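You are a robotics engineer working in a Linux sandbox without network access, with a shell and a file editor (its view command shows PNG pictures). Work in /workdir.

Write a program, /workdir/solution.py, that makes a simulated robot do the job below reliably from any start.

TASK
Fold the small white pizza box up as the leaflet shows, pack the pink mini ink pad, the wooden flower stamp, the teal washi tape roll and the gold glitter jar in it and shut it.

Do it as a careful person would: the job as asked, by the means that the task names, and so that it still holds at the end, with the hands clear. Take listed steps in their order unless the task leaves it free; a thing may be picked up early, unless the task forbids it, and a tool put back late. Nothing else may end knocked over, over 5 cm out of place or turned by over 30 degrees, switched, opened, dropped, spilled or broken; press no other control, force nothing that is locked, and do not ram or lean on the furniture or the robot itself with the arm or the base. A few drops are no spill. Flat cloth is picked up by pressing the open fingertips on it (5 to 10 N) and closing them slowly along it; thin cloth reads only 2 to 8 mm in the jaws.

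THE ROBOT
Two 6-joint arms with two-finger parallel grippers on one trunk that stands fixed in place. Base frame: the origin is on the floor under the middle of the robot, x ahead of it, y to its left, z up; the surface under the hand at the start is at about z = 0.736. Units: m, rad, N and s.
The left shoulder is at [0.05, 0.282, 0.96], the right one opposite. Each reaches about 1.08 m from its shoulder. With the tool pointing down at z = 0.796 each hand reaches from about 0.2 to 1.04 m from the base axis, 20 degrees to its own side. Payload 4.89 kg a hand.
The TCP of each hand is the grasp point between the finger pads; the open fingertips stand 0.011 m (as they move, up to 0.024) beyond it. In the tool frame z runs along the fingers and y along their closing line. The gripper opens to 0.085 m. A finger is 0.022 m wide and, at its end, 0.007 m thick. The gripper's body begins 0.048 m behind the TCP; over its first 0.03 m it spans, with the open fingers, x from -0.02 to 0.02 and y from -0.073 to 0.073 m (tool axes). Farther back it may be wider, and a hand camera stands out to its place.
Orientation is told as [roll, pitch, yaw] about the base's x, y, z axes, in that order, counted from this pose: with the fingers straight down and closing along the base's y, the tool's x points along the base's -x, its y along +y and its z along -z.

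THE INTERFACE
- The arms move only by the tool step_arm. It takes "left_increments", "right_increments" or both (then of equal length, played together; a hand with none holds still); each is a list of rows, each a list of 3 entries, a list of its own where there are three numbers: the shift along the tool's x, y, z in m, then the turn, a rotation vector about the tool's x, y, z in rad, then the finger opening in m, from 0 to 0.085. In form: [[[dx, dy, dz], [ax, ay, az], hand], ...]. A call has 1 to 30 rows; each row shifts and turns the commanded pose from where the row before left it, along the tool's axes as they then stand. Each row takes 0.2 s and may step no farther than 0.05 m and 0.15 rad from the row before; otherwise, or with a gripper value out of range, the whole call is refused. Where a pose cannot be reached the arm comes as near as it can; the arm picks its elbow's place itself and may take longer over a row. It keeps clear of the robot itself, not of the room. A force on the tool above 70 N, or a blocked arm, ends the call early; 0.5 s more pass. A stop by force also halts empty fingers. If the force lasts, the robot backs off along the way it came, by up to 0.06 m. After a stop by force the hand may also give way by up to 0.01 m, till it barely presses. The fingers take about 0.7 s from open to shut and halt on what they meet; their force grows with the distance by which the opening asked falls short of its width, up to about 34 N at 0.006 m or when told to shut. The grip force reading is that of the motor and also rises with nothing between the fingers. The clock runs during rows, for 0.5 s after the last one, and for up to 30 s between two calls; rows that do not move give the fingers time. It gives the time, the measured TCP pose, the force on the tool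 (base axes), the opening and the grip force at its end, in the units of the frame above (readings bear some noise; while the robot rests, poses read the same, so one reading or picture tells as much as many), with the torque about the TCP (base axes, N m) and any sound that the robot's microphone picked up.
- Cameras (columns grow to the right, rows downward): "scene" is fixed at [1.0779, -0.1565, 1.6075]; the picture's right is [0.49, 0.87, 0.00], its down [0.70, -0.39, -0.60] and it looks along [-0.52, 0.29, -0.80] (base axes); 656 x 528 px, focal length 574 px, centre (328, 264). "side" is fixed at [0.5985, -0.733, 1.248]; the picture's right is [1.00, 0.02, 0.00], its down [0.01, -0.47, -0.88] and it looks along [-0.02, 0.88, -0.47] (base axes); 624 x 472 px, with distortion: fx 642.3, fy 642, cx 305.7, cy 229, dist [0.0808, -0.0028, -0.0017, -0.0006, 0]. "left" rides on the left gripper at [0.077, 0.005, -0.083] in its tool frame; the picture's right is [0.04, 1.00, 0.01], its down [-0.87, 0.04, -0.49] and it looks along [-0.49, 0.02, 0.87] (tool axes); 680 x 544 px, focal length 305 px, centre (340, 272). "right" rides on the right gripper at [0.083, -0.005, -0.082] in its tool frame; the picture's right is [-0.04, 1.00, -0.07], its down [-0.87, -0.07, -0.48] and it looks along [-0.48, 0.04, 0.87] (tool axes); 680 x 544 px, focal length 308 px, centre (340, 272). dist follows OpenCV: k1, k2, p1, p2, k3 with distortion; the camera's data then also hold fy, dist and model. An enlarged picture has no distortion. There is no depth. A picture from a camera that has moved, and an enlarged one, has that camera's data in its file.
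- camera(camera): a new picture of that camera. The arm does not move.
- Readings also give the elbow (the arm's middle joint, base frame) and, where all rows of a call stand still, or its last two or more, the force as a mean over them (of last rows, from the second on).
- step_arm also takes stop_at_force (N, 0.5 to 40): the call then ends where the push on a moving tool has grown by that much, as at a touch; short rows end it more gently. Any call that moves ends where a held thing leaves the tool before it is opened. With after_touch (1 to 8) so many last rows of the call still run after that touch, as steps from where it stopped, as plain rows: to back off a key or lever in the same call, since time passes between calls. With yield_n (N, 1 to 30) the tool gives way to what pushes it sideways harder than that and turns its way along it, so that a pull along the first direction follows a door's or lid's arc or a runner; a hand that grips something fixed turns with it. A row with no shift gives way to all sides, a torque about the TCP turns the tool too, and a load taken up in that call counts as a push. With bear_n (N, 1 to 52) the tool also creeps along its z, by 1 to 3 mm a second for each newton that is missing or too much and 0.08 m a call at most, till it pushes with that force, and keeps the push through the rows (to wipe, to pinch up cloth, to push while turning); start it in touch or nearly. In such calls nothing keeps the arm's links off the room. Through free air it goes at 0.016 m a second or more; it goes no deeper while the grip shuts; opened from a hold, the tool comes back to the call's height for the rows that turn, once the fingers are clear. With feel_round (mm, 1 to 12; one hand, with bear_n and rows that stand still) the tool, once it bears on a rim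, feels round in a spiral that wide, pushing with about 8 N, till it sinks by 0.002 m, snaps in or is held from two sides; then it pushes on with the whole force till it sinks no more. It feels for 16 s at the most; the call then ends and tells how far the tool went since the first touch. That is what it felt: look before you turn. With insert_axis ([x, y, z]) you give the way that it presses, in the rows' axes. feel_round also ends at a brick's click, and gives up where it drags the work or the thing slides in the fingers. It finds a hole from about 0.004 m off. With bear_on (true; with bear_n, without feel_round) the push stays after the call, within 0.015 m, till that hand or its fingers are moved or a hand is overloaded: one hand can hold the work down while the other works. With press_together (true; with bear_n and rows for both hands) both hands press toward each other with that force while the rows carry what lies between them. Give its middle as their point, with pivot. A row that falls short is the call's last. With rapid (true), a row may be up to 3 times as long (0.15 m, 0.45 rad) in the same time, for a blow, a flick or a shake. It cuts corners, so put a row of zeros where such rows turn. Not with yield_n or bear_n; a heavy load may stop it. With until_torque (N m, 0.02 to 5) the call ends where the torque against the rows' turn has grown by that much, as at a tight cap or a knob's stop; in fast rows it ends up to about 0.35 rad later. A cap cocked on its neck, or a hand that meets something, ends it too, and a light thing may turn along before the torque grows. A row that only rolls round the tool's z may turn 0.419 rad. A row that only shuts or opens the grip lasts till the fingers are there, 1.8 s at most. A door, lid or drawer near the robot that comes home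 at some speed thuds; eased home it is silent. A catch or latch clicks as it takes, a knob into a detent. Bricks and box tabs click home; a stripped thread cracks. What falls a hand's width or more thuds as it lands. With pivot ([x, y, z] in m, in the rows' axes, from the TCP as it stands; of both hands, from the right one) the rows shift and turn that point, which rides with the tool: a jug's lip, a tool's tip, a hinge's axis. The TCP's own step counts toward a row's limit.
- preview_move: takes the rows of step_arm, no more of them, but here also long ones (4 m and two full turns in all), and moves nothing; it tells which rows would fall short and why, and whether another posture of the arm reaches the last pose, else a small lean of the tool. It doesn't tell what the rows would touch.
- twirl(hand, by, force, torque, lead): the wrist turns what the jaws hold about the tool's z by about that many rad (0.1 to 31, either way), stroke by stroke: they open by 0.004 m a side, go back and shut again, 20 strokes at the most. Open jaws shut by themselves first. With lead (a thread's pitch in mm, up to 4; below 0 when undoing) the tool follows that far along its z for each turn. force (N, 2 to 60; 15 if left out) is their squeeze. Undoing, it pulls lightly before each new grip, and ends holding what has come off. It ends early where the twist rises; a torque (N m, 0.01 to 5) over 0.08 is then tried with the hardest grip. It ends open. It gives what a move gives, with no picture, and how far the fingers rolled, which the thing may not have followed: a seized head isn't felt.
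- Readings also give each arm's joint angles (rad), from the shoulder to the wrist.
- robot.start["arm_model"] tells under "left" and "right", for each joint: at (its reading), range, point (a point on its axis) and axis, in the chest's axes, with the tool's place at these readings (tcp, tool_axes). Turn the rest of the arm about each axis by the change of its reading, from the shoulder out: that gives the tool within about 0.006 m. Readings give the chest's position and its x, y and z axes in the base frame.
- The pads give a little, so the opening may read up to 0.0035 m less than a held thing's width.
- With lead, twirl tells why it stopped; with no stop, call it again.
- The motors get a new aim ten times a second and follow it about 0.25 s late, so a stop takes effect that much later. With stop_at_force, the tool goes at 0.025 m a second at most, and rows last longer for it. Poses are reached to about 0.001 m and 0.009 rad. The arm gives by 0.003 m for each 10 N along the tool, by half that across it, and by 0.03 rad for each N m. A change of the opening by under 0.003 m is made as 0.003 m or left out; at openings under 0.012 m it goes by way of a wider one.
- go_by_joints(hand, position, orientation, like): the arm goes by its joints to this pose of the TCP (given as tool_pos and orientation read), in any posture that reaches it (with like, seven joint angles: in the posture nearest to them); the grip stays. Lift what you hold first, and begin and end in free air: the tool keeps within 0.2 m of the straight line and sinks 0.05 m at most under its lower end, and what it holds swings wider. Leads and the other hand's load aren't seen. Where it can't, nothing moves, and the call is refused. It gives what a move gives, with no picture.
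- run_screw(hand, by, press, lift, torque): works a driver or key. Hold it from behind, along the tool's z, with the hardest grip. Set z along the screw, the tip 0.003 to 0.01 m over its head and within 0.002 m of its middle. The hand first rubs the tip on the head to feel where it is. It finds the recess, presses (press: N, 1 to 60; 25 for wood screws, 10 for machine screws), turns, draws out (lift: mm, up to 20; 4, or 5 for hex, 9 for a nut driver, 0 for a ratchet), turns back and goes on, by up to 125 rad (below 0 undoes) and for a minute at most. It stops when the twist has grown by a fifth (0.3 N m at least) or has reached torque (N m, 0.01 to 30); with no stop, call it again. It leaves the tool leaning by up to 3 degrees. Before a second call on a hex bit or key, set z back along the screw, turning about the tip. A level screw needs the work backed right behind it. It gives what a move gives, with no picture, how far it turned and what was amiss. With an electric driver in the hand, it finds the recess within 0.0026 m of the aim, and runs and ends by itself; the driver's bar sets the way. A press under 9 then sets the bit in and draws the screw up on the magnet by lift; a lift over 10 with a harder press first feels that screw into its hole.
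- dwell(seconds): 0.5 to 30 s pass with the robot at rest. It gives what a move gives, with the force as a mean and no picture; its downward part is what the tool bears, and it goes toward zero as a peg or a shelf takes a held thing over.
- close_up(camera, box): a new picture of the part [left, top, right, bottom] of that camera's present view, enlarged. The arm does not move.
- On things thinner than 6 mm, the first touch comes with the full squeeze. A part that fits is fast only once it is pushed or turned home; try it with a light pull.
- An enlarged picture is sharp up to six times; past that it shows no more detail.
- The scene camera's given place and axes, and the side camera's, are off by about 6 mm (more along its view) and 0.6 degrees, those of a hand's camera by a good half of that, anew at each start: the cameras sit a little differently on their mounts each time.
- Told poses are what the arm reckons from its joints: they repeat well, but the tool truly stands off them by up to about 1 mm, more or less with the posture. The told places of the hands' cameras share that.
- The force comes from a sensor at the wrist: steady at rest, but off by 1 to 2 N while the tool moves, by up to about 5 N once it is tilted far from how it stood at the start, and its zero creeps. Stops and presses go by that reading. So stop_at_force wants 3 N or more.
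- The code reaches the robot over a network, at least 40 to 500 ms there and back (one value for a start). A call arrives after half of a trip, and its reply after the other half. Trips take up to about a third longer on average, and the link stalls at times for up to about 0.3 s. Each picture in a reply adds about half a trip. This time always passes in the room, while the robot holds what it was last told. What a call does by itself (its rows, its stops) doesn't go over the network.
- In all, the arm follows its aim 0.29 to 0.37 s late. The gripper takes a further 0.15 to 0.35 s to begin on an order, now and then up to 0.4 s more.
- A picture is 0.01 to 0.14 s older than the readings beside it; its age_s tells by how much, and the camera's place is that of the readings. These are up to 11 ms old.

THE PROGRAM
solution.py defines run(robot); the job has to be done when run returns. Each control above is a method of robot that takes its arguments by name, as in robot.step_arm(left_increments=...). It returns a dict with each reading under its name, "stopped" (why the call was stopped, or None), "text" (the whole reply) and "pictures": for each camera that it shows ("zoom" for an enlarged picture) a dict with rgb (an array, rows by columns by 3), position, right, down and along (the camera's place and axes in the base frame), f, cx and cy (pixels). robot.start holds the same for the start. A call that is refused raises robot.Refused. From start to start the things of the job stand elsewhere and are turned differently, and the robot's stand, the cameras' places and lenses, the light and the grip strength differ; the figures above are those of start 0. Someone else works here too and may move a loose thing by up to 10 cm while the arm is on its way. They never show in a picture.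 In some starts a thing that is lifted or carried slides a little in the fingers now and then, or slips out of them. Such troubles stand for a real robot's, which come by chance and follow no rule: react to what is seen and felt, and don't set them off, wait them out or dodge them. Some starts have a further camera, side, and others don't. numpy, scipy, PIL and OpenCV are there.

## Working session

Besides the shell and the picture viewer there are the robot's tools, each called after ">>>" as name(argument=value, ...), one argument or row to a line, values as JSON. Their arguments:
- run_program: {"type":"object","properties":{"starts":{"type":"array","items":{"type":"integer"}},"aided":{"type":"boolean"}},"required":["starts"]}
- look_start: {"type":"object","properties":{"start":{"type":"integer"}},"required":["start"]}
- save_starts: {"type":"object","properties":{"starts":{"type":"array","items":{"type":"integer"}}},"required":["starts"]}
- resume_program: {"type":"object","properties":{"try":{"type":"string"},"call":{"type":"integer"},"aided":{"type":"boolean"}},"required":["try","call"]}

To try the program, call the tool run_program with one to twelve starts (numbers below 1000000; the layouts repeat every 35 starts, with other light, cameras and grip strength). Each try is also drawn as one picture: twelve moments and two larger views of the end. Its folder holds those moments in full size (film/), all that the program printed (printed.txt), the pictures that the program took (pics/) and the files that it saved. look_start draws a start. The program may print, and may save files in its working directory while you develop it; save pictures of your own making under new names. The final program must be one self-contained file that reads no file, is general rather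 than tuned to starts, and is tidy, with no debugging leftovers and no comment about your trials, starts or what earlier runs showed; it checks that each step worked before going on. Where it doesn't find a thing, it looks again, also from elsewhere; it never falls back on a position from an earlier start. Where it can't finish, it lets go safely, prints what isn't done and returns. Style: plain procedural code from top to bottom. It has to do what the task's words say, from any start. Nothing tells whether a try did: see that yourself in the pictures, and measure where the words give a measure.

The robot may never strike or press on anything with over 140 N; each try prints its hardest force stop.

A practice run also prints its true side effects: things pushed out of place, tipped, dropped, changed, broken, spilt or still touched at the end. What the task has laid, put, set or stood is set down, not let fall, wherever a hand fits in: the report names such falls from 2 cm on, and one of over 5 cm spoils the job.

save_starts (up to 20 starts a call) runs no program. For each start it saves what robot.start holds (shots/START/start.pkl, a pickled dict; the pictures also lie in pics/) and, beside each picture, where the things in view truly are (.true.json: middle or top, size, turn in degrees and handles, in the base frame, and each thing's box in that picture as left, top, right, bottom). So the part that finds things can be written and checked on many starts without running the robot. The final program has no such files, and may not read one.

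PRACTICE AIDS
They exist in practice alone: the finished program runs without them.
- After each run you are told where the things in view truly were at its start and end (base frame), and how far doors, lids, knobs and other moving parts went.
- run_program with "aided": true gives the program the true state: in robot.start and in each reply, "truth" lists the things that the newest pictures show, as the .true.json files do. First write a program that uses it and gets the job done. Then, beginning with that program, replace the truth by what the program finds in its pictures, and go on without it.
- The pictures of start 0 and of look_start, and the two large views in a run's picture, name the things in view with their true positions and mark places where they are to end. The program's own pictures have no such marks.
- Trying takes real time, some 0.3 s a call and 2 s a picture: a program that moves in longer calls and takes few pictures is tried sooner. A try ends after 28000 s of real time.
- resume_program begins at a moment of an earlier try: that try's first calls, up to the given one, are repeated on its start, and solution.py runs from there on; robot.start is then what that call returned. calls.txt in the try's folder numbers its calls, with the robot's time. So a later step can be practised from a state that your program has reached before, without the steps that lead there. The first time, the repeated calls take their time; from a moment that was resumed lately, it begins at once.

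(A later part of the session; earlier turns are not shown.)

>>> run_program(
  starts=[81,82,84,86,87,89,90,91],
  aided=true,
)

```text
start 81: the program ran to its end; ended at 1183 s after 444 calls; force stops 0; side effects: none; picture: runs/057_start81/film.png
truly, at the start (base frame, m): small white pizza box middle [0.709, 0.18, 0.734], turned -74.0 degrees; pink mini ink pad middle [0.687, -0.187, 0.75], turned 80.0 degrees; small white pizza box inside top [0.71, 0.181, 0.735], turned -74.0 degrees; wooden flower stamp middle [0.655, -0.117, 0.753], turned 27.0 degrees; teal washi tape roll middle [0.769, -0.122, 0.751], turned 124.0 degrees; gold glitter jar middle [0.746, -0.062, 0.755], turned 155.0 degrees; small goods board middle [0.719, -0.128, 0.736], turned 115.0 degrees; small white pizza box left front ear middle [0.584, 0.244, 0.734], turned to 0.0 degrees (shut 90.0, open 0.0); small white pizza box inner wall middle [0.568, 0.139, 0.734], turned to 0.0 degrees (shut 90.0, open 0.0); small white pizza box wall top middle [0.59, 0.145, 0.734], turned to 0.0 degrees (shut 90.0, open 0.0); small white pizza box front wall middle [0.611, 0.152, 0.734], turned to -0.0 degrees (shut 90.0, open 0.0); small white pizza box left side middle [0.682, 0.272, 0.734], turned to 0.0 degrees (shut 90.0, open 0.0); small white pizza box right front ear middle [0.637, 0.059, 0.734], turned to 0.0 degrees (shut 90.0, open 0.0); flowered tea towel middle [0.888, -0.464, 0.754], its own corners [[0.86, -0.317, 0.733], [0.939, -0.438, 0.735], [0.838, -0.549, 0.734], [0.907, -0.461, 0.796]], 22% lying open; small white pizza box right side middle [0.736, 0.088, 0.734], turned to 0.0 degrees (shut 90.0, open 0.0); small white pizza box left back ear middle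 [0.778, 0.3, 0.734], turned to 0.0 degrees (shut 90.0, open 0.0)
truly, at the end (base frame, m): small white pizza box middle [0.593, 0.185, 0.734], turned -81.0 degrees; pink mini ink pad middle [0.626, 0.219, 0.746], turned 8.0 degrees; small white pizza box inside top [0.594, 0.185, 0.735], turned -81.0 degrees; wooden flower stamp middle [0.557, 0.22, 0.749], turned 99.0 degrees; teal washi tape roll middle [0.569, 0.15, 0.746], turned 84.0 degrees; gold glitter jar middle [0.636, 0.151, 0.75], turned -157.0 degrees; small white pizza box right lid wing middle [0.608, 0.115, 0.756], turned to 93.3 degrees (shut 90.0, open 0.0); small white pizza box left lid wing middle [0.586, 0.255, 0.756], turned to 95.1 degrees (shut 90.0, open 0.0); small white pizza box right side middle [0.604, 0.109, 0.754], turned to 89.1 degrees (shut 90.0, open 0.0); small white pizza box left side middle [0.581, 0.26, 0.754], turned to 89.1 degrees (shut 90.0, open 0.0); small white pizza box lid middle [0.599, 0.186, 0.771], turned to 93.5 degrees (shut 90.0, open 0.0); small white pizza box right back ear middle [0.678, 0.142, 0.754], turned to 89.7 degrees (shut 90.0, open 0.0); small white pizza box left back ear middle [0.662, 0.25, 0.754], turned to 89.6 degrees (shut 90.0, open 0.0); small white pizza box wall top middle [0.515, 0.173, 0.774], turned to 76.7 degrees (shut 90.0, open 0.0); small white pizza box right front ear middle [0.523, 0.121, 0.754], turned to 89.5 degrees (shut 90.0, open 0.0); small white pizza box left front ear middle [0.507, 0.225, 0.754], turned to 89.5 degrees (shut 90.0, open 0.0)
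truly, parts that move: small white pizza box left front ear turns from 90 (shut) to 0 (open) degrees: 0 at the start, -22.8 to 154.3 on the way, 89.5 at the end; small white pizza box inner wall turns from 90 (shut) to 0 (open) degrees: 0 at the start, -0.1 to 127.1 on the way, 101.9 at the end; small white pizza box wall top turns from 90 (shut) to 0 (open) degrees: 0 at the start, -0.1 to 79.6 on the way, 76.7 at the end; small white pizza box front wall turns from 90 (shut) to 0 (open) degrees: -0 at the start, -0.1 to 90.8 on the way, 89.4 at the end; small white pizza box left side turns from 90 (shut) to 0 (open) degrees: 0 at the start, 0 to 144 on the way, 89.1 at the end; small white pizza box right front ear turns from 90 (shut) to 0 (open) degrees: 0 at the start, -17.4 to 153.6 on the way, 89.5 at the end; small white pizza box right side turns from 90 (shut) to 0 (open) degrees: 0 at the start, 0 to 142 on the way, 89.1 at the end; small white pizza box left back ear turns from 90 (shut) to 0 (open) degrees: 0 at the start, -22.8 to 154.5 on the way, 89.6 at the end
The box is folded, packed and shut.

start 82: the program ran to its end; ended at 1460 s after 484 calls; force stops 0; side effects: none; picture: runs/057_start82/film.png
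truly, at the start (base frame, m): small white pizza box middle [0.685, 0.156, 0.741], turned -81.0 degrees; pink mini ink pad middle [0.703, -0.06, 0.758], turned 87.0 degrees; small white pizza box inside top [0.687, 0.156, 0.742], turned -81.0 degrees; wooden flower stamp middle [0.7, -0.143, 0.761], turned -47.0 degrees; teal washi tape roll middle [0.627, -0.149, 0.758], turned -109.0 degrees; gold glitter jar middle [0.633, -0.035, 0.762], turned -78.0 degrees; small white pizza box left side middle [0.67, 0.251, 0.741], turned to 0.0 degrees (shut 90.0, open 0.0); small white pizza box left front ear middle [0.569, 0.234, 0.741], turned to 0.0 degrees (shut 90.0, open 0.0); small white pizza box left back ear middle [0.769, 0.267, 0.741], turned to 0.0 degrees (shut 90.0, open 0.0); small white pizza box front wall middle [0.585, 0.139, 0.741], turned to -0.0 degrees (shut 90.0, open 0.0); small white pizza box wall top middle [0.563, 0.136, 0.741], turned to 0.0 degrees (shut 90.0, open 0.0); small white pizza box back wall middle [0.785, 0.172, 0.741], turned to -0.0 degrees (shut 90.0, open 0.0); small white pizza box inner wall middle [0.54, 0.132, 0.741], turned to 0.0 degrees (shut 90.0, open 0.0); small white pizza box left lid wing middle [0.868, 0.274, 0.741], turned to 0.0 degrees (shut 90.0, open 0.0); small goods board middle [0.669, -0.083, 0.744], turned -88.0 degrees; small white pizza box right side middle [0.701, 0.061, 0.741], turned to 0.0 degrees (shut 90.0, open 0.0)
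truly, at the end (base frame, m): small white pizza box middle [0.595, 0.186, 0.741], turned -81.0 degrees; pink mini ink pad middle [0.625, 0.221, 0.753], turned 9.0 degrees; small white pizza box inside top [0.597, 0.186, 0.742], turned -81.0 degrees; wooden flower stamp middle [0.557, 0.217, 0.755], turned -81.0 degrees; teal washi tape roll middle [0.571, 0.151, 0.753], turned -153.0 degrees; gold glitter jar middle [0.637, 0.152, 0.756], turned -28.0 degrees; small white pizza box left lid wing middle [0.588, 0.256, 0.764], turned to 95.2 degrees (shut 90.0, open 0.0); small white pizza box right lid wing middle [0.61, 0.116, 0.764], turned to 94.0 degrees (shut 90.0, open 0.0); small white pizza box left side middle [0.583, 0.262, 0.761], turned to 89.0 degrees (shut 90.0, open 0.0); small white pizza box right side middle [0.607, 0.11, 0.761], turned to 89.0 degrees (shut 90.0, open 0.0); small white pizza box lid middle [0.601, 0.187, 0.779], turned to 92.4 degrees (shut 90.0, open 0.0); small white pizza box left back ear middle [0.664, 0.252, 0.761], turned to 89.4 degrees (shut 90.0, open 0.0); small white pizza box right back ear middle [0.681, 0.144, 0.761], turned to 89.3 degrees (shut 90.0, open 0.0); small white pizza box wall top middle [0.518, 0.174, 0.781], turned to 77.1 degrees (shut 90.0, open 0.0); small white pizza box right front ear middle [0.526, 0.122, 0.761], turned to 89.5 degrees (shut 90.0, open 0.0); small white pizza box left front ear middle [0.51, 0.226, 0.761], turned to 89.5 degrees (shut 90.0, open 0.0)
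truly, parts that move: small white pizza box left side turns from 90 (shut) to 0 (open) degrees: 0 at the start, 0 to 143.5 on the way, 89 at the end; small white pizza box left front ear turns from 90 (shut) to 0 (open) degrees: 0 at the start, -21.5 to 154.1 on the way, 89.5 at the end; small white pizza box left back ear turns from 90 (shut) to 0 (open) degrees: 0 at the start, -21.5 to 154.1 on the way, 89.4 at the end; small white pizza box front wall turns from 90 (shut) to 0 (open) degrees: -0 at the start, -0.1 to 90.7 on the way, 89.4 at the end; small white pizza box wall top turns from 90 (shut) to 0 (open) degrees: 0 at the start, 0 to 79.8 on the way, 77.1 at the end; small white pizza box back wall turns from 90 (shut) to 0 (open) degrees: -0 at the start, -0.7 to 90.6 on the way, 88.2 at the end; small white pizza box inner wall turns from 90 (shut) to 0 (open) degrees: 0 at the start, 0 to 127.2 on the way, 101.6 at the end; small white pizza box left lid wing turns from 90 (shut) to 0 (open) degrees: 0 at the start, 0 to 159.2 on the way, 95.2 at the end
The box is folded, packed and shut.

start 84: the program ran to its end; ended at 1150 s after 442 calls; force stops 0; side effects: none; picture: runs/057_start84/film.png
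truly, at the start (base frame, m): small white pizza box middle [0.58, 0.189, 0.744], turned -37.0 degrees; pink mini ink pad middle [0.597, -0.084, 0.761], turned 11.0 degrees; small white pizza box inside top [0.581, 0.19, 0.745], turned -37.0 degrees; wooden flower stamp middle [0.695, -0.101, 0.762], turned -128.0 degrees; teal washi tape roll middle [0.584, -0.149, 0.76], turned -2.0 degrees; gold glitter jar middle [0.635, -0.19, 0.765], turned 20.0 degrees; small white pizza box lid middle [0.7, 0.346, 0.744], turned to 0.0 degrees (shut 90.0, open 0.0); small white pizza box right lid wing middle [0.771, 0.295, 0.744], turned to 0.0 degrees (shut 90.0, open 0.0); small white pizza box back wall middle [0.642, 0.27, 0.744], turned to -0.0 degrees (shut 90.0, open 0.0); small white pizza box right back ear middle [0.718, 0.211, 0.744], turned to 0.0 degrees (shut 90.0, open 0.0); small white pizza box left lid wing middle [0.633, 0.401, 0.744], turned to 0.0 degrees (shut 90.0, open 0.0); small white pizza box lid flap middle [0.756, 0.418, 0.744], turned to 0.0 degrees (shut 90.0, open 0.0); small white pizza box left back ear middle [0.565, 0.327, 0.744], turned to 0.0 degrees (shut 90.0, open 0.0); small white pizza box right side middle [0.657, 0.131, 0.744], turned to 0.0 degrees (shut 90.0, open 0.0); small goods board middle [0.633, -0.134, 0.746], turned -27.0 degrees; small white pizza box left side middle [0.504, 0.248, 0.744], turned to 0.0 degrees (shut 90.0, open 0.0)
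truly, at the end (base frame, m): small white pizza box middle [0.585, 0.191, 0.744], turned -80.0 degrees; pink mini ink pad middle [0.616, 0.226, 0.756], turned 10.0 degrees; small white pizza box inside top [0.587, 0.191, 0.745], turned -80.0 degrees; wooden flower stamp middle [0.547, 0.223, 0.757], turned -81.0 degrees; teal washi tape roll middle [0.561, 0.155, 0.755], turned -71.0 degrees; gold glitter jar middle [0.626, 0.158, 0.76], turned 71.0 degrees; small white pizza box right lid wing middle [0.6, 0.121, 0.768], turned to 94.8 degrees (shut 90.0, open 0.0); small white pizza box left lid wing middle [0.577, 0.261, 0.768], turned to 96.0 degrees (shut 90.0, open 0.0); small white pizza box right side middle [0.598, 0.115, 0.763], turned to 88.9 degrees (shut 90.0, open 0.0); small white pizza box left side middle [0.572, 0.266, 0.763], turned to 88.9 degrees (shut 90.0, open 0.0); small white pizza box lid middle [0.591, 0.192, 0.782], turned to 92.0 degrees (shut 90.0, open 0.0); small white pizza box right back ear middle [0.671, 0.15, 0.764], turned to 91.0 degrees (shut 90.0, open 0.0); small white pizza box left back ear middle [0.653, 0.257, 0.764], turned to 91.0 degrees (shut 90.0, open 0.0); small white pizza box wall top middle [0.507, 0.178, 0.784], turned to 77.2 degrees (shut 90.0, open 0.0); small white pizza box right front ear middle [0.516, 0.126, 0.764], turned to 89.5 degrees (shut 90.0, open 0.0); small white pizza box left front ear middle [0.499, 0.23, 0.764], turned to 89.5 degrees (shut 90.0, open 0.0)
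truly, parts that move: small white pizza box lid turns from 90 (shut) to 0 (open) degrees: 0 at the start, -0.2 to 92 on the way, 92 at the end; small white pizza box right lid wing turns from 90 (shut) to 0 (open) degrees: 0 at the start, 0 to 158.4 on the way, 94.8 at the end; small white pizza box back wall turns from 90 (shut) to 0 (open) degrees: -0 at the start, -0.7 to 90.6 on the way, 88.3 at the end; small white pizza box right back ear turns from 90 (shut) to 0 (open) degrees: 0 at the start, -20.8 to 153.4 on the way, 91 at the end; small white pizza box left lid wing turns from 90 (shut) to 0 (open) degrees: 0 at the start, 0 to 160.4 on the way, 96 at the end; small white pizza box lid flap turns from 90 (shut) to 0 (open) degrees: 0 at the start, 0 to 111.2 on the way, 87.7 at the end; small white pizza box left back ear turns from 90 (shut) to 0 (open) degrees: 0 at the start, -22.2 to 154.1 on the way, 91 at the end; small white pizza box right side turns from 90 (shut) to 0 (open) degrees: 0 at the start, 0 to 143.2 on the way, 88.9 at the end
The box is folded, packed and shut.

start 86: the program ran to its end; ended at 1240 s after 481 calls; force stops 0; side effects: none; picture: runs/057_start86/film.png
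truly, at the start (base frame, m): small white pizza box middle [0.592, 0.159, 0.735], turned -52.0 degrees; pink mini ink pad middle [0.501, -0.094, 0.752], turned 73.0 degrees; small white pizza box inside top [0.593, 0.16, 0.736], turned -52.0 degrees; wooden flower stamp middle [0.45, -0.16, 0.753], turned 46.0 degrees; teal washi tape roll middle [0.387, -0.092, 0.751], turned -152.0 degrees; gold glitter jar middle [0.44, -0.051, 0.756], turned -165.0 degrees; small white pizza box left side middle [0.533, 0.235, 0.735], turned to 0.0 degrees (shut 90.0, open 0.0); small white pizza box left back ear middle [0.612, 0.297, 0.735], turned to 0.0 degrees (shut 90.0, open 0.0); small white pizza box back wall middle [0.672, 0.221, 0.735], turned to -0.0 degrees (shut 90.0, open 0.0); small white pizza box left front ear middle [0.452, 0.172, 0.735], turned to -0.0 degrees (shut 90.0, open 0.0); small white pizza box front wall middle [0.512, 0.097, 0.735], turned to -0.0 degrees (shut 90.0, open 0.0); small white pizza box right side middle [0.651, 0.083, 0.735], turned to 0.0 degrees (shut 90.0, open 0.0); small white pizza box wall top middle [0.494, 0.083, 0.735], turned to 0.0 degrees (shut 90.0, open 0.0); small white pizza box left lid wing middle [0.696, 0.35, 0.735], turned to 0.0 degrees (shut 90.0, open 0.0); small white pizza box right back ear middle [0.73, 0.145, 0.735], turned to 0.0 degrees (shut 90.0, open 0.0); small white pizza box lid middle [0.747, 0.28, 0.735], turned to 0.0 degrees (shut 90.0, open 0.0)
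truly, at the end (base frame, m): small white pizza box middle [0.569, 0.153, 0.735], turned -85.0 degrees; pink mini ink pad middle [0.602, 0.185, 0.747], turned 4.0 degrees; small white pizza box inside top [0.571, 0.153, 0.736], turned -85.0 degrees; wooden flower stamp middle [0.534, 0.19, 0.748], turned 95.0 degrees; teal washi tape roll middle [0.544, 0.119, 0.746], turned 163.0 degrees; gold glitter jar middle [0.608, 0.118, 0.751], turned -69.0 degrees; small white pizza box right lid wing middle [0.579, 0.083, 0.757], turned to 96.5 degrees (shut 90.0, open 0.0); small white pizza box left lid wing middle [0.568, 0.224, 0.757], turned to 95.3 degrees (shut 90.0, open 0.0); small white pizza box right side middle [0.575, 0.077, 0.754], turned to 89.2 degrees (shut 90.0, open 0.0); small white pizza box left side middle [0.563, 0.23, 0.754], turned to 89.2 degrees (shut 90.0, open 0.0); small white pizza box lid middle [0.576, 0.154, 0.772], turned to 93.8 degrees (shut 90.0, open 0.0); small white pizza box right back ear middle [0.651, 0.105, 0.754], turned to 90.7 degrees (shut 90.0, open 0.0); small white pizza box left back ear middle [0.642, 0.214, 0.754], turned to 90.7 degrees (shut 90.0, open 0.0); small white pizza box wall top middle [0.491, 0.147, 0.774], turned to 77.6 degrees (shut 90.0, open 0.0); small white pizza box right front ear middle [0.495, 0.094, 0.754], turned to 89.5 degrees (shut 90.0, open 0.0); small white pizza box left front ear middle [0.487, 0.199, 0.754], turned to 89.5 degrees (shut 90.0, open 0.0)
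truly, parts that move: small white pizza box left side turns from 90 (shut) to 0 (open) degrees: 0 at the start, 0 to 143.4 on the way, 89.2 at the end; small white pizza box left back ear turns from 90 (shut) to 0 (open) degrees: 0 at the start, -21.2 to 154.9 on the way, 90.7 at the end; small white pizza box back wall turns from 90 (shut) to 0 (open) degrees: -0 at the start, -0.9 to 90.6 on the way, 87.6 at the end; small white pizza box left front ear turns from 90 (shut) to 0 (open) degrees: -0 at the start, -21.3 to 155.4 on the way, 89.5 at the end; small white pizza box front wall turns from 90 (shut) to 0 (open) degrees: -0 at the start, -0.1 to 90.7 on the way, 89.4 at the end; small white pizza box right side turns from 90 (shut) to 0 (open) degrees: 0 at the start, 0 to 144.6 on the way, 89.2 at the end; small white pizza box wall top turns from 90 (shut) to 0 (open) degrees: 0 at the start, 0 to 80.1 on the way, 77.6 at the end; small white pizza box left lid wing turns from 90 (shut) to 0 (open) degrees: 0 at the start, 0 to 159.6 on the way, 95.3 at the end
The box is folded, packed and shut.

start 87: the program ran to its end; ended at 1212 s after 445 calls; force stops 0; side effects: none; picture: runs/057_start87/film.png
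truly, at the start (base frame, m): small white pizza box middle [0.531, 0.182, 0.739], turned -62.0 degrees; pink mini ink pad middle [0.563, -0.159, 0.755], turned -22.0 degrees; small white pizza box inside top [0.533, 0.182, 0.74], turned -62.0 degrees; wooden flower stamp middle [0.481, -0.114, 0.756], turned -25.0 degrees; teal washi tape roll middle [0.591, -0.105, 0.754], turned -162.0 degrees; gold glitter jar middle [0.544, -0.03, 0.758], turned 174.0 degrees; small white pizza box lid middle [0.705, 0.276, 0.739], turned to 0.0 degrees (shut 90.0, open 0.0); small white pizza box left lid wing middle [0.666, 0.353, 0.739], turned to 0.0 degrees (shut 90.0, open 0.0); small white pizza box back wall middle [0.62, 0.23, 0.739], turned to -0.0 degrees (shut 90.0, open 0.0); small white pizza box left back ear middle [0.574, 0.314, 0.739], turned to 0.0 degrees (shut 90.0, open 0.0); small white pizza box right lid wing middle [0.748, 0.201, 0.739], turned to 0.0 degrees (shut 90.0, open 0.0); small white pizza box lid flap middle [0.785, 0.319, 0.739], turned to 0.0 degrees (shut 90.0, open 0.0); small white pizza box right back ear middle [0.665, 0.145, 0.739], turned to 0.0 degrees (shut 90.0, open 0.0); pizza box leaflet middle [0.93, 0.27, 0.87], turned -81.0 degrees; small white pizza box left side middle [0.485, 0.266, 0.739], turned to 0.0 degrees (shut 90.0, open 0.0); small white pizza box right side middle [0.577, 0.097, 0.739], turned to 0.0 degrees (shut 90.0, open 0.0)
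truly, at the end (base frame, m): small white pizza box middle [0.503, 0.157, 0.739], turned -85.0 degrees; pink mini ink pad middle [0.537, 0.19, 0.75], turned -86.0 degrees; small white pizza box inside top [0.505, 0.158, 0.74], turned -85.0 degrees; wooden flower stamp middle [0.469, 0.192, 0.752], turned 95.0 degrees; teal washi tape roll middle [0.478, 0.124, 0.75], turned 153.0 degrees; gold glitter jar middle [0.542, 0.122, 0.753], turned -140.0 degrees; small white pizza box right lid wing middle [0.513, 0.087, 0.761], turned to 94.5 degrees (shut 90.0, open 0.0); small white pizza box left lid wing middle [0.501, 0.228, 0.761], turned to 97.5 degrees (shut 90.0, open 0.0); small white pizza box right side middle [0.51, 0.081, 0.758], turned to 89.1 degrees (shut 90.0, open 0.0); small white pizza box left side middle [0.496, 0.234, 0.758], turned to 89.0 degrees (shut 90.0, open 0.0); small white pizza box lid middle [0.509, 0.158, 0.776], turned to 93.2 degrees (shut 90.0, open 0.0); small white pizza box left back ear middle [0.576, 0.219, 0.758], turned to 89.3 degrees (shut 90.0, open 0.0); small white pizza box right back ear middle [0.586, 0.11, 0.758], turned to 89.5 degrees (shut 90.0, open 0.0); small white pizza box wall top middle [0.425, 0.15, 0.778], turned to 77.9 degrees (shut 90.0, open 0.0); small white pizza box right front ear middle [0.43, 0.098, 0.758], turned to 89.5 degrees (shut 90.0, open 0.0); small white pizza box left front ear middle [0.42, 0.203, 0.758], turned to 89.5 degrees (shut 90.0, open 0.0)
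truly, parts that move: small white pizza box lid turns from 90 (shut) to 0 (open) degrees: 0 at the start, 0 to 93.2 on the way, 93.2 at the end; small white pizza box left lid wing turns from 90 (shut) to 0 (open) degrees: 0 at the start, 0 to 162.8 on the way, 97.5 at the end; small white pizza box back wall turns from 90 (shut) to 0 (open) degrees: -0 at the start, -0.8 to 90.6 on the way, 88 at the end; small white pizza box left back ear turns from 90 (shut) to 0 (open) degrees: 0 at the start, -24.3 to 154.7 on the way, 89.3 at the end; small white pizza box right lid wing turns from 90 (shut) to 0 (open) degrees: 0 at the start, 0 to 158 on the way, 94.5 at the end; small white pizza box lid flap turns from 90 (shut) to 0 (open) degrees: 0 at the start, 0 to 111.2 on the way, 86.6 at the end; small white pizza box right back ear turns from 90 (shut) to 0 (open) degrees: 0 at the start, -19.1 to 154.6 on the way, 89.5 at the end; small white pizza box left side turns from 90 (shut) to 0 (open) degrees: 0 at the start, 0 to 144.5 on the way, 89 at the end
The box is folded, packed and shut.

start 89: the program ran to its end; ended at 1728 s after 601 calls; force stops 0; side effects: none; picture: runs/057_start89/film.png
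truly, at the start (base frame, m): small white pizza box middle [0.662, 0.162, 0.732], turned -12.0 degrees; pink mini ink pad middle [0.77, -0.196, 0.75], turned -15.0 degrees; small white pizza box inside top [0.662, 0.163, 0.733], turned -12.0 degrees; wooden flower stamp middle [0.743, -0.122, 0.752], turned -123.0 degrees; teal washi tape roll middle [0.857, -0.147, 0.748], turned -11.0 degrees; gold glitter jar middle [0.823, -0.101, 0.753], turned -62.0 degrees; small white pizza box back wall middle [0.683, 0.261, 0.732], turned to -0.0 degrees (shut 90.0, open 0.0); small white pizza box left back ear middle [0.589, 0.28, 0.732], turned to 0.0 degrees (shut 90.0, open 0.0); small white pizza box left side middle [0.568, 0.182, 0.732], turned to 0.0 degrees (shut 90.0, open 0.0); small white pizza box right back ear middle [0.776, 0.24, 0.732], turned to 0.0 degrees (shut 90.0, open 0.0); small white pizza box right side middle [0.756, 0.142, 0.732], turned to 0.0 degrees (shut 90.0, open 0.0); small white pizza box lid middle [0.703, 0.355, 0.732], turned to 0.0 degrees (shut 90.0, open 0.0); small white pizza box front wall middle [0.641, 0.063, 0.732], turned to -0.0 degrees (shut 90.0, open 0.0); small white pizza box left lid wing middle [0.618, 0.375, 0.732], turned to 0.0 degrees (shut 90.0, open 0.0); small white pizza box right lid wing middle [0.788, 0.339, 0.732], turned to 0.0 degrees (shut 90.0, open 0.0); small white pizza box wall top middle [0.636, 0.04, 0.732], turned to 0.0 degrees (shut 90.0, open 0.0)
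truly, at the end (base frame, m): small white pizza box middle [0.59, 0.16, 0.732], turned -85.0 degrees; pink mini ink pad middle [0.621, 0.193, 0.744], turned -85.0 degrees; small white pizza box inside top [0.592, 0.161, 0.733], turned -85.0 degrees; wooden flower stamp middle [0.554, 0.193, 0.747], turned -85.0 degrees; teal washi tape roll middle [0.563, 0.127, 0.743], turned -40.0 degrees; gold glitter jar middle [0.627, 0.122, 0.748], turned -17.0 degrees; small white pizza box right lid wing middle [0.599, 0.09, 0.755], turned to 96.3 degrees (shut 90.0, open 0.0); small white pizza box left lid wing middle [0.587, 0.231, 0.755], turned to 95.5 degrees (shut 90.0, open 0.0); small white pizza box right side middle [0.596, 0.084, 0.751], turned to 88.9 degrees (shut 90.0, open 0.0); small white pizza box left side middle [0.584, 0.237, 0.751], turned to 88.9 degrees (shut 90.0, open 0.0); small white pizza box lid middle [0.595, 0.161, 0.77], turned to 91.1 degrees (shut 90.0, open 0.0); small white pizza box right back ear middle [0.673, 0.112, 0.751], turned to 89.4 degrees (shut 90.0, open 0.0); small white pizza box wall top middle [0.512, 0.154, 0.771], turned to 77.7 degrees (shut 90.0, open 0.0); small white pizza box left back ear middle [0.664, 0.221, 0.751], turned to 89.4 degrees (shut 90.0, open 0.0); small white pizza box left front ear middle [0.508, 0.207, 0.752], turned to 89.5 degrees (shut 90.0, open 0.0); small white pizza box right front ear middle [0.516, 0.102, 0.752], turned to 89.5 degrees (shut 90.0, open 0.0)
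truly, parts that move: small white pizza box back wall turns from 90 (shut) to 0 (open) degrees: -0 at the start, -0.7 to 90.6 on the way, 89.3 at the end; small white pizza box left back ear turns from 90 (shut) to 0 (open) degrees: 0 at the start, -22.9 to 155.8 on the way, 89.4 at the end; small white pizza box left side turns from 90 (shut) to 0 (open) degrees: 0 at the start, 0 to 144 on the way, 88.9 at the end; small white pizza box right back ear turns from 90 (shut) to 0 (open) degrees: 0 at the start, -22.3 to 151.8 on the way, 89.4 at the end; small white pizza box right side turns from 90 (shut) to 0 (open) degrees: 0 at the start, 0 to 143.8 on the way, 88.9 at the end; small white pizza box lid turns from 90 (shut) to 0 (open) degrees: 0 at the start, -0.1 to 91.1 on the way, 91.1 at the end; small white pizza box front wall turns from 90 (shut) to 0 (open) degrees: -0 at the start, -0 to 90.8 on the way, 89.4 at the end; small white pizza box left lid wing turns from 90 (shut) to 0 (open) degrees: 0 at the start, 0 to 159.8 on the way, 95.5 at the end
The box is folded, packed and shut.

start 90: the program ran to its end; ended at 628 s after 252 calls; force stops 0; side effects: none; picture: runs/057_start90/film.png
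truly, at the start (base frame, m): small white pizza box middle [0.438, 0.025, 0.75], turned -24.0 degrees; pink mini ink pad middle [0.455, -0.19, 0.767], turned -132.0 degrees; small white pizza box inside top [0.439, 0.027, 0.752], turned -24.0 degrees; wooden flower stamp middle [0.503, -0.289, 0.768], turned -41.0 degrees; teal washi tape roll middle [0.381, -0.281, 0.766], turned 10.0 degrees; gold glitter jar middle [0.427, -0.345, 0.77], turned -56.0 degrees; flowered tea towel middle [0.592, -0.595, 0.77], its own corners [[0.585, -0.445, 0.75], [0.646, -0.577, 0.751], [0.529, -0.672, 0.75], [0.611, -0.595, 0.813]], 22% lying open; small white pizza box right side middle [0.526, -0.015, 0.75], turned to 0.0 degrees (shut 90.0, open 0.0); small white pizza box right back ear middle [0.567, 0.077, 0.75], turned to 0.0 degrees (shut 90.0, open 0.0); small white pizza box back wall middle [0.48, 0.117, 0.75], turned to -0.0 degrees (shut 90.0, open 0.0); small white pizza box right front ear middle [0.484, -0.108, 0.75], turned to -0.0 degrees (shut 90.0, open 0.0); small white pizza box right lid wing middle [0.6, 0.171, 0.75], turned to 0.0 degrees (shut 90.0, open 0.0); small goods board middle [0.455, -0.273, 0.753], turned -51.0 degrees; small white pizza box front wall middle [0.397, -0.067, 0.75], turned to -0.0 degrees (shut 90.0, open 0.0); small white pizza box lid middle [0.52, 0.205, 0.75], turned to 0.0 degrees (shut 90.0, open 0.0); small white pizza box wall top middle [0.387, -0.088, 0.75], turned to 0.0 degrees (shut 90.0, open 0.0)
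truly, at the end (base frame, m): small white pizza box middle [0.444, 0.023, 0.751], turned -90.0 degrees; pink mini ink pad middle [0.454, -0.189, 0.767], turned -131.0 degrees; small white pizza box inside top [0.445, 0.023, 0.752], turned -90.0 degrees; wooden flower stamp middle [0.503, -0.288, 0.768], turned -41.0 degrees; teal washi tape roll middle [0.381, -0.281, 0.766], turned 10.0 degrees; gold glitter jar middle [0.426, -0.344, 0.77], turned -56.0 degrees; pizza box leaflet middle [0.915, -0.011, 0.882], turned -93.0 degrees; small white pizza box left lid wing middle [0.644, 0.11, 0.751], turned to 0.1 degrees (shut 90.0, open 0.0); small white pizza box lid flap middle [0.732, 0.023, 0.751], turned to 0.0 degrees (shut 90.0, open 0.0); small white pizza box right lid wing middle [0.643, -0.064, 0.751], turned to 0.0 degrees (shut 90.0, open 0.0); small white pizza box lid middle [0.641, 0.023, 0.75], turned to 0.0 degrees (shut 90.0, open 0.0); small white pizza box left back ear middle [0.525, 0.078, 0.77], turned to 81.6 degrees (shut 90.0, open 0.0)
truly, parts that move: small white pizza box right side turns from 90 (shut) to 0 (open) degrees: 0 at the start, 0 to 143.6 on the way, 88.5 at the end; small white pizza box right back ear turns from 90 (shut) to 0 (open) degrees: 0 at the start, -21.7 to 157 on the way, 82.6 at the end; small white pizza box back wall turns from 90 (shut) to 0 (open) degrees: -0 at the start, -0.6 to 0.1 on the way, -0 at the end; small white pizza box right front ear turns from 90 (shut) to 0 (open) degrees: -0 at the start, -21.8 to 155.1 on the way, 89.5 at the end; small white pizza box right lid wing turns from 90 (shut) to 0 (open) degrees: 0 at the start, 0 to 0 on the way, 0 at the end; small white pizza box front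 wall turns from 90 (shut) to 0 (open) degrees: -0 at the start, -0.1 to 90.8 on the way, 89.3 at the end; small white pizza box lid turns from 90 (shut) to 0 (open) degrees: 0 at the start, 0 to 0 on the way, 0 at the end; small white pizza box wall top turns from 90 (shut) to 0 (open) degrees: 0 at the start, -0.1 to 79.6 on the way, 79.6 at the end
Not done: folding the box, packing the things, shutting the box (the box is not to be found).

start 91: the program ran to its end; ended at 1368 s after 464 calls; force stops 0; side effects: none; picture: runs/057_start91/film.png
truly, at the start (base frame, m): small white pizza box middle [0.569, 0.075, 0.75], turned 2.0 degrees; pink mini ink pad middle [0.549, -0.164, 0.766], turned -162.0 degrees; small white pizza box inside top [0.569, 0.077, 0.751], turned 2.0 degrees; wooden flower stamp middle [0.535, -0.256, 0.768], turned -3.0 degrees; teal washi tape roll middle [0.435, -0.2, 0.766], turned 131.0 degrees; gold glitter jar middle [0.458, -0.296, 0.77], turned -2.0 degrees; small white pizza box back wall middle [0.566, 0.176, 0.75], turned to -0.0 degrees (shut 90.0, open 0.0); small white pizza box left side middle [0.473, 0.072, 0.75], turned to 0.0 degrees (shut 90.0, open 0.0); small white pizza box left back ear middle [0.47, 0.173, 0.75], turned to 0.0 degrees (shut 90.0, open 0.0); small white pizza box right side middle [0.665, 0.078, 0.75], turned to 0.0 degrees (shut 90.0, open 0.0); small white pizza box right back ear middle [0.662, 0.178, 0.75], turned to 0.0 degrees (shut 90.0, open 0.0); small white pizza box lid middle [0.563, 0.272, 0.75], turned to 0.0 degrees (shut 90.0, open 0.0); small white pizza box front wall middle [0.572, -0.026, 0.75], turned to -0.0 degrees (shut 90.0, open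 0.0); small white pizza box left lid wing middle [0.477, 0.272, 0.75], turned to 0.0 degrees (shut 90.0, open 0.0); small white pizza box left front ear middle [0.476, -0.03, 0.75], turned to -0.0 degrees (shut 90.0, open 0.0); small white pizza box wall top middle [0.572, -0.049, 0.75], turned to 0.0 degrees (shut 90.0, open 0.0)
truly, at the end (base frame, m): small white pizza box middle [0.526, 0.08, 0.75], turned -85.0 degrees; pink mini ink pad middle [0.559, 0.113, 0.761], turned -176.0 degrees; small white pizza box inside top [0.528, 0.081, 0.751], turned -85.0 degrees; wooden flower stamp middle [0.491, 0.115, 0.764], turned 96.0 degrees; teal washi tape roll middle [0.5, 0.048, 0.761], turned 87.0 degrees; gold glitter jar middle [0.566, 0.044, 0.765], turned 44.0 degrees; small white pizza box left lid wing middle [0.524, 0.151, 0.773], turned to 95.7 degrees (shut 90.0, open 0.0); small white pizza box right lid wing middle [0.537, 0.01, 0.773], turned to 94.5 degrees (shut 90.0, open 0.0); small white pizza box left side middle [0.519, 0.157, 0.769], turned to 89.1 degrees (shut 90.0, open 0.0); small white pizza box right side middle [0.533, 0.004, 0.769], turned to 89.1 degrees (shut 90.0, open 0.0); small white pizza box lid middle [0.532, 0.081, 0.787], turned to 93.1 degrees (shut 90.0, open 0.0); small white pizza box left back ear middle [0.599, 0.142, 0.769], turned to 89.3 degrees (shut 90.0, open 0.0); small white pizza box right back ear middle [0.609, 0.033, 0.769], turned to 91.2 degrees (shut 90.0, open 0.0); small white pizza box wall top middle [0.448, 0.073, 0.79], turned to 77.7 degrees (shut 90.0, open 0.0); small white pizza box right front ear middle [0.453, 0.021, 0.77], turned to 89.5 degrees (shut 90.0, open 0.0); small white pizza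 box left front ear middle [0.443, 0.125, 0.77], turned to 89.5 degrees (shut 90.0, open 0.0)
truly, parts that move: small white pizza box back wall turns from 90 (shut) to 0 (open) degrees: -0 at the start, -0.6 to 90.6 on the way, 88 at the end; small white pizza box left side turns from 90 (shut) to 0 (open) degrees: 0 at the start, 0 to 143.6 on the way, 89.1 at the end; small white pizza box left back ear turns from 90 (shut) to 0 (open) degrees: 0 at the start, -21.7 to 155.3 on the way, 89.3 at the end; small white pizza box right side turns from 90 (shut) to 0 (open) degrees: 0 at the start, 0 to 143.4 on the way, 89.1 at the end; small white pizza box right back ear turns from 90 (shut) to 0 (open) degrees: 0 at the start, -21.2 to 152.8 on the way, 91.2 at the end; small white pizza box lid turns from 90 (shut) to 0 (open) degrees: 0 at the start, 0 to 93.1 on the way, 93.1 at the end; small white pizza box front wall turns from 90 (shut) to 0 (open) degrees: -0 at the start, -0.1 to 90.7 on the way, 89.4 at the end; small white pizza box left lid wing turns from 90 (shut) to 0 (open) degrees: 0 at the start, 0 to 160.4 on the way, 95.7 at the end
The box is folded, packed and shut.
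```

```bash
cd /workdir && python3 an.py 057 | cut -c1-150; tail -12 runs/057_start90/log.txt | cut -c1-160
```

```text
057_start81 Fmax35@159 2:turn_blan [35 moved[9, -6, 4]; 9:make_room looks1; 17:shut_box h40.5
057_start82 Fmax34@140 9:make_room looks1; 16:pack_thin looks7 [404LOST; 17:shut_box h40.5
057_start84 Fmax37@168 2:turn_blan looks2; 17:shut_box h41.0
057_start86 Fmax37@165 2:turn_blan looks2; 4:fold_pane looks3 [89 moved[2, -11, 0]; 9:make_room looks1; 16:pack_thin looks6 [407 stopped in row 4 (rig
057_start87 Fmax33@143 2:turn_blan [35 moved[10, -6, 5]; 9:make_room looks1; 17:shut_box h40.0
057_start89 Fmax36@182 2:turn_blan looks2; 4:fold_pane looks3; 9:make_room looks1; 16:pack_thin looks10 [389LOST [407 stopped in row 4 (right hand): t
057_start90 Fmax37@182 2:turn_blan looks2 q0.71; 3:fold_pane q0.72 q0.70; 4:fold_pane q0.70 q0.64; 5:fold_ears q0.65; 6:fold_ears q0.66; 8:fold_fron l
057_start91 Fmax35@175 2:turn_blan looks3 [33 moved[-1, 14, 2]; 9:make_room looks1; 17:shut_box h41.0
[162 446s] search_box (array([444. ,  23. , 748.6, -89.6]), np.float64(0.7096935930470242))
[162 446s] look d [ 5.5  0.4 -0.3] q0.71 IW=22 | LS86 RS86 LBE82 RBE83 LFE82 RFE81 IW23 true [-1.   1.   2.4] y-89 t0
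[179 496s] >> ['stopped in row 3 (right hand): the held thing left the tool; the commanded pose is now the measured one
[180 498s] >> ['stopped in row 5 (right hand): the held thing left the tool; the commanded pose is now the measured one
[181 500s] >> ['stopped in row 5 (right hand): the held thing left the tool; the commanded pose is now the measured one
[193 525s] >> ['heard: click, click']
[200 534s] search_box (array([442.8,  20.9, 748.6, -89.7]), np.float64(0.5551721657654592))
[213 556s] search_box (array([443.7,  21.8, 748.6, -90. ]), np.float64(0.5253009312793863))
[217 565s] search_box (array([442.7,  21.1, 748.6, -89.8]), np.float64(0.5575347804631645))
[232 589s] search_box (array([443.7,  21.8, 748.6, -90. ]), np.float64(0.5197767046990773))
[236 598s] search_box (array([442.5,  20.6, 748.6, -89.6]), np.float64(0.5506143645347966))
[248 618s] search_box (array([443.6,  22. , 748.6, -90. ]), np.float64(0.5132008597767553))
```

```bash
cd /workdir && sed -n 70,266p src/c_see.py
```

```text
# ---------------------------------------------------------------- seeing the box

MAP_CELL = 4.0
MAP_CORNER = np.array([0.0, -700.0])
MAP_SHAPE = (340, 400)
YELLOW = (0.5, 0.5, -1)


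def project(view, points, mount=None):
    """Pixels of points; the mount is the small shift and turn by which the camera's data are off."""
    mount = state['mounts'][view['hand']] if mount is None else mount
    local = (points - view['eye']) @ (view['axes'].T @ turn(mount[3:], 1)) + mount[:3]
    return view['centre'] + view['focal'] * local[..., :2] / np.maximum(local[..., 2:], 1)


def make_view(hand, picture, tcp, axes, gap):
    """A hand camera's picture, cut off above the fingers."""
    view = {'hand': hand, 'eye': 1000 * np.array(picture['position']),
            'axes': np.array([picture['right'], picture['down'], picture['along']]),
            'focal': np.array([picture['f'], picture.get('fy', picture['f'])]),
            'centre': np.array([picture['cx'], picture['cy']]) - 0.5}
    rgb = np.ascontiguousarray(picture['rgb'], np.float32)
    if picture.get('dist') is not None:
        matrix = np.vstack([np.column_stack([np.diag(view['focal']), view['centre']]), UP])
        rgb = cv2.undistort(rgb, matrix, np.array(picture['dist'], float))
    tips = np.array([tcp + axes @ tip_offset(gap, (11, side * (gap / 2 + 7))) for side in HANDS])
    view['rgb'] = rgb[:int(project(view, tips)[:, 1].min()) - 14]
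    view['grey'] = cv2.GaussianBlur(view['rgb'].mean(2), (0, 0), 0.6)
    view['red'], _, view['blue'] = cv2.split(cv2.GaussianBlur(view['rgb'], (0, 0), 0.7))
    return view


def in_picture(view, pixels, margin=4):
    return ((pixels > margin) & (pixels < np.array(view['grey'].shape[::-1]) - 1 - margin)).all(-1)


def sample(image, pixels):
    flat = pixels.reshape(-1, pixels.shape[-2], 2).astype(np.float32)
    found = cv2.remap(image, flat, None, cv2.INTER_LINEAR, borderMode=cv2.BORDER_REPLICATE)
    return found.reshape(pixels.shape[:-1] + image.shape[2:])


def hidden(points, eye, frames, own):
    """Which points lie behind another panel."""
    covered = np.zeros(len(points), bool)
    for name, panel in PANELS.items():
        rotation, shift = frames[name]
        local, source = (points - shift) @ rotation - 1.5 * UP, (eye - shift) @ rotation - 1.5 * UP
        crossing = local[:, 2] * source[2] < 0
        if name != own and crossing.any():
            local = local[crossing]
            hits = (local + (source - local) * local[:, 2:] / (local[:, 2:] - source[2]))[:, None, :2] - panel['hull']
            sides = np.roll(panel['hull'], -1, 0) - panel['hull']
            covered[crossing] |= (sides[:, 0] * hits[..., 1] - sides[:, 1] * hits[..., 0] > 0).all(1)
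    return covered


def lies_flat(frame):
    return frame[0][2, 2] > cos(7)


def rim_in_view(view, frames, name):
    """A panel's visible rim: points on the flat blank, pixels, directions across it, and the cut's width in pixels."""
    panel, (rotation, shift) = PANELS[name], frames[name]
    points = panel['points'] + 1.5 * UP * lies_flat(frames[name])
    world = points @ rotation.T + shift
    pixels = project(view, world)
    along = project(view, world + np.cross(UP, panel['normals']) @ rotation.T) - pixels
    outward = along[:, ::-1] * (-1, 1) / (length(along)[:, None] + 1e-9)
    rays = (view['eye'] - world) @ rotation
    width = 3 * view['focal'][0] * (rays * panel['normals']).sum(1) / length(rays) ** 2
    keep = in_picture(view, pixels) & (length(along) > 0.3) & ~hidden(world, view['eye'], frames, name)
    return points[keep], pixels[keep], outward[keep], width[keep]


def rims(views, pose, folds, names, offsets):
    """How clearly the named panels' rims show at offsets from where they should be, and how surely they must show.

    A flat panel ends in a step from white to darker. A raised one shows its cut as a brown line, or just its outline.
    """
    frames = panel_frames(pose, folds)
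    for view, name in product(views, names):
        points, pixels, outward, width = rim_in_view(view, frames, name)
        line = pixels[:, None] + offsets[:, None] * outward[:, None]
        aside = (outward[:, ::-1] * (-1, 1))[:, None]

        def tone(image, step):
            return 20 + sum(sample(view[image], line + step * outward[:, None] + k * aside) for k in range(-2, 3)) / 5

        if len(points):
            inner, outer = tone('grey', -1), tone('grey', 1)
            if lies_flat(frames[name]):
                strength, sure = (inner - outer) / inner.max(1, keepdims=True) / 0.03, np.ones(len(points))
            else:
                red, blue = (np.array([tone(image, step) for step in (0, -3, 3)]) for image in ('red', 'blue'))
                dark, brown = (1 - values[0] / values[1:].min(0) for values in (blue, blue / red))
                outline = (width[:, None] < 1.5) * abs(inner - outer) / np.maximum(inner, outer) / 0.1
                strength, sure = np.max([dark / 0.08, brown / 0.05, outline], 0), np.interp(width, [0.8, 2], [0.3, 1])
            yield (view, name, points, pixels, outward), strength, sure


def rim_scores(views, pose, folds, names):
    """For each visible rim point, from 0 to 1, how well a picture shows it, and its weight."""
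    found = [np.full((2, 1), 0.1)]
    for _, strength, sure in rims(views, pose, folds, names, np.array([-0.8, 0, 0.8])):
        found.append([1 - 1 / (1 + strength.max(1).clip(0) ** 2), sure])
    return np.hstack(found)


def rim_match(views, pose, folds, names):
    shown, sure = rim_scores(views, pose, folds, names)
    return shown @ sure / (sure.sum() + 5)


def rim_edges(views, pose, folds, names, reach):
    """Pairs the rim points with the nearest clear edges in the pictures."""
    offsets, pairs = np.arange(-reach, reach + 0.1, 0.25), []
    for (view, name, points, pixels, outward), peaks, sure in rims(views, pose, folds, names, offsets):
        peaks *= (peaks == ndimage.maximum_filter1d(peaks, 7, 1)) & (abs(offsets) < reach)
        best = (np.tanh(peaks / 5) * np.exp(-(offsets / reach) ** 2)).argmax(1)
        weight = sure * (peaks[np.arange(len(best)), best] / 2 - 0.3).clip(0, 1)
        pairs.append((view, name, points, pixels + offsets[best, None] * outward, outward * weight[:, None]))
    return pairs


def fit_box(views, pose, names, height=False, mounts=False, reaches=(14, 8, 4, 2.5)):
    """Fits the box's pose and the named panels' folds to their rims; the height and the camera mounts may go along."""
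    folds = dict(state['folds'])
    loose = [name for name in names if folds[name] > 10]
    spread = np.r_[30, 30, 10 * height, 10, [0.5] * len(loose), np.tile([3, 3, 6, 0.3, 0.3, 0.3], 2) * mounts]
    first = np.r_[pose, [folds[name] for name in loose], state['mounts'][LEFT], state['mounts'][RIGHT]]
    change = np.zeros(np.count_nonzero(spread))

    def unpack(change):
        values = first.copy()
        values[spread > 0] += change * spread[spread > 0]
        return values[:4], {**folds, **dict(zip(loose, values[4:]))}, {LEFT: values[-12:-6], RIGHT: values[-6:]}

    def errors(change, pairs, scale):
        pose, folds, cameras = unpack(change)
        frames, off = panel_frames(pose, folds), [np.zeros(1)]
        for view, name, points, found, outward in pairs:
            pixels = project(view, points @ frames[name][0].T + frames[name][1], cameras[view['hand']])
            off.append(((pixels - found) * outward).sum(1))
        off = np.concatenate(off)
        return np.r_[np.sign(off) * scale * np.sqrt(np.log1p((off / scale) ** 2)), change]

    for reach in reaches:
        pairs = rim_edges(views, pose, folds, names, reach)
        change = least_squares(errors, change, args=(pairs, reach / 4), max_nfev=12).x
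        pose, folds, state['mounts'] = unpack(change)
    return pose, folds, rim_match(views, pose, folds, names)


def map_points(height, fine=1):
    cells = (np.indices((MAP_SHAPE[0] * fine, MAP_SHAPE[1] * fine)).transpose(1, 2, 0) + 0.5) / fine - 0.5
    return np.dstack([MAP_CORNER + cells * MAP_CELL, np.full(cells.shape[:2], height)])


def line_map(views, height):
    """Edges seen from above at a height: for each view and cell a complex number with twice their angle."""
    points, maps, weights = map_points(height, 2), [], []
    for view in views:
        pixels = project(view, points)
        grey = np.log(cv2.GaussianBlur(sample(view['grey'], pixels), (0, 0), 0.7) + 20)
        slope = np.gradient(grey, axis=0) + 1j * np.gradient(grey, axis=1)
        lines = ndimage.gaussian_filter(slope ** 2, 1) / (ndimage.gaussian_filter(abs(slope) ** 2, 1) + 0.015 ** 2)
        weight = in_picture(view, pixels) / length(points - view['eye']) ** 3
        maps.append(ndimage.uniform_filter(lines, 4)[1::2, 1::2])
        weights.append(weight[::2, ::2])
    return (np.array(maps) * weights).sum(0) / (np.sum(weights, 0) + 1e-15), np.sum(weights, 0) > 0


def box_candidates(views, names, yaws):
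    """The poses anywhere on the table at which the level rims of the named panels match best."""
    table = state['box'][2]
    frames = panel_frames(np.zeros(4), state['folds'])
    points = np.vstack([PANELS[name]['points'] @ frames[name][0].T + frames[name][1] for name in names])
    along = np.vstack([np.cross(UP, PANELS[name]['normals']) @ frames[name][0].T for name in names])
    scores, half = np.zeros((len(yaws), *MAP_SHAPE), np.float32), 80
    for level in (3, 32, 40):
        on_level = (abs(points[:, 2] - level) < 4) & (abs(along[:, 2]) < 0.3)
        if on_level.sum() > 20:
            lines = np.pad(line_map(views, table + level)[0], half)
            lines = np.dstack([lines.real, lines.imag]).astype(np.float32)
            for score, yaw in zip(scores, yaws):
                cells = np.round(points[on_level] @ turn(UP, yaw).T / MAP_CELL).astype(int) + half
                twice = 2 * (bearing(along[on_level]) + yaw + 90)
                stencil = np.zeros((2 * half + 1, 2 * half + 1, 2), np.float32)
                np.add.at(stencil, (cells[:, 0], cells[:, 1]), np.column_stack([cos(twice), sin(twice)]))
                score += cv2.matchTemplate(lines, stencil, cv2.TM_CCORR)
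    for _ in range(6):
        k, i, j = np.unravel_index(scores.argmax(), scores.shape)
        scores[max(k - 3, 0):k + 4, max(i - 3, 0):i + 4, max(j - 3, 0):j + 4] = 0
        yield np.r_[MAP_CORNER + MAP_CELL * np.array([i, j]), table, yaws[k]]
```

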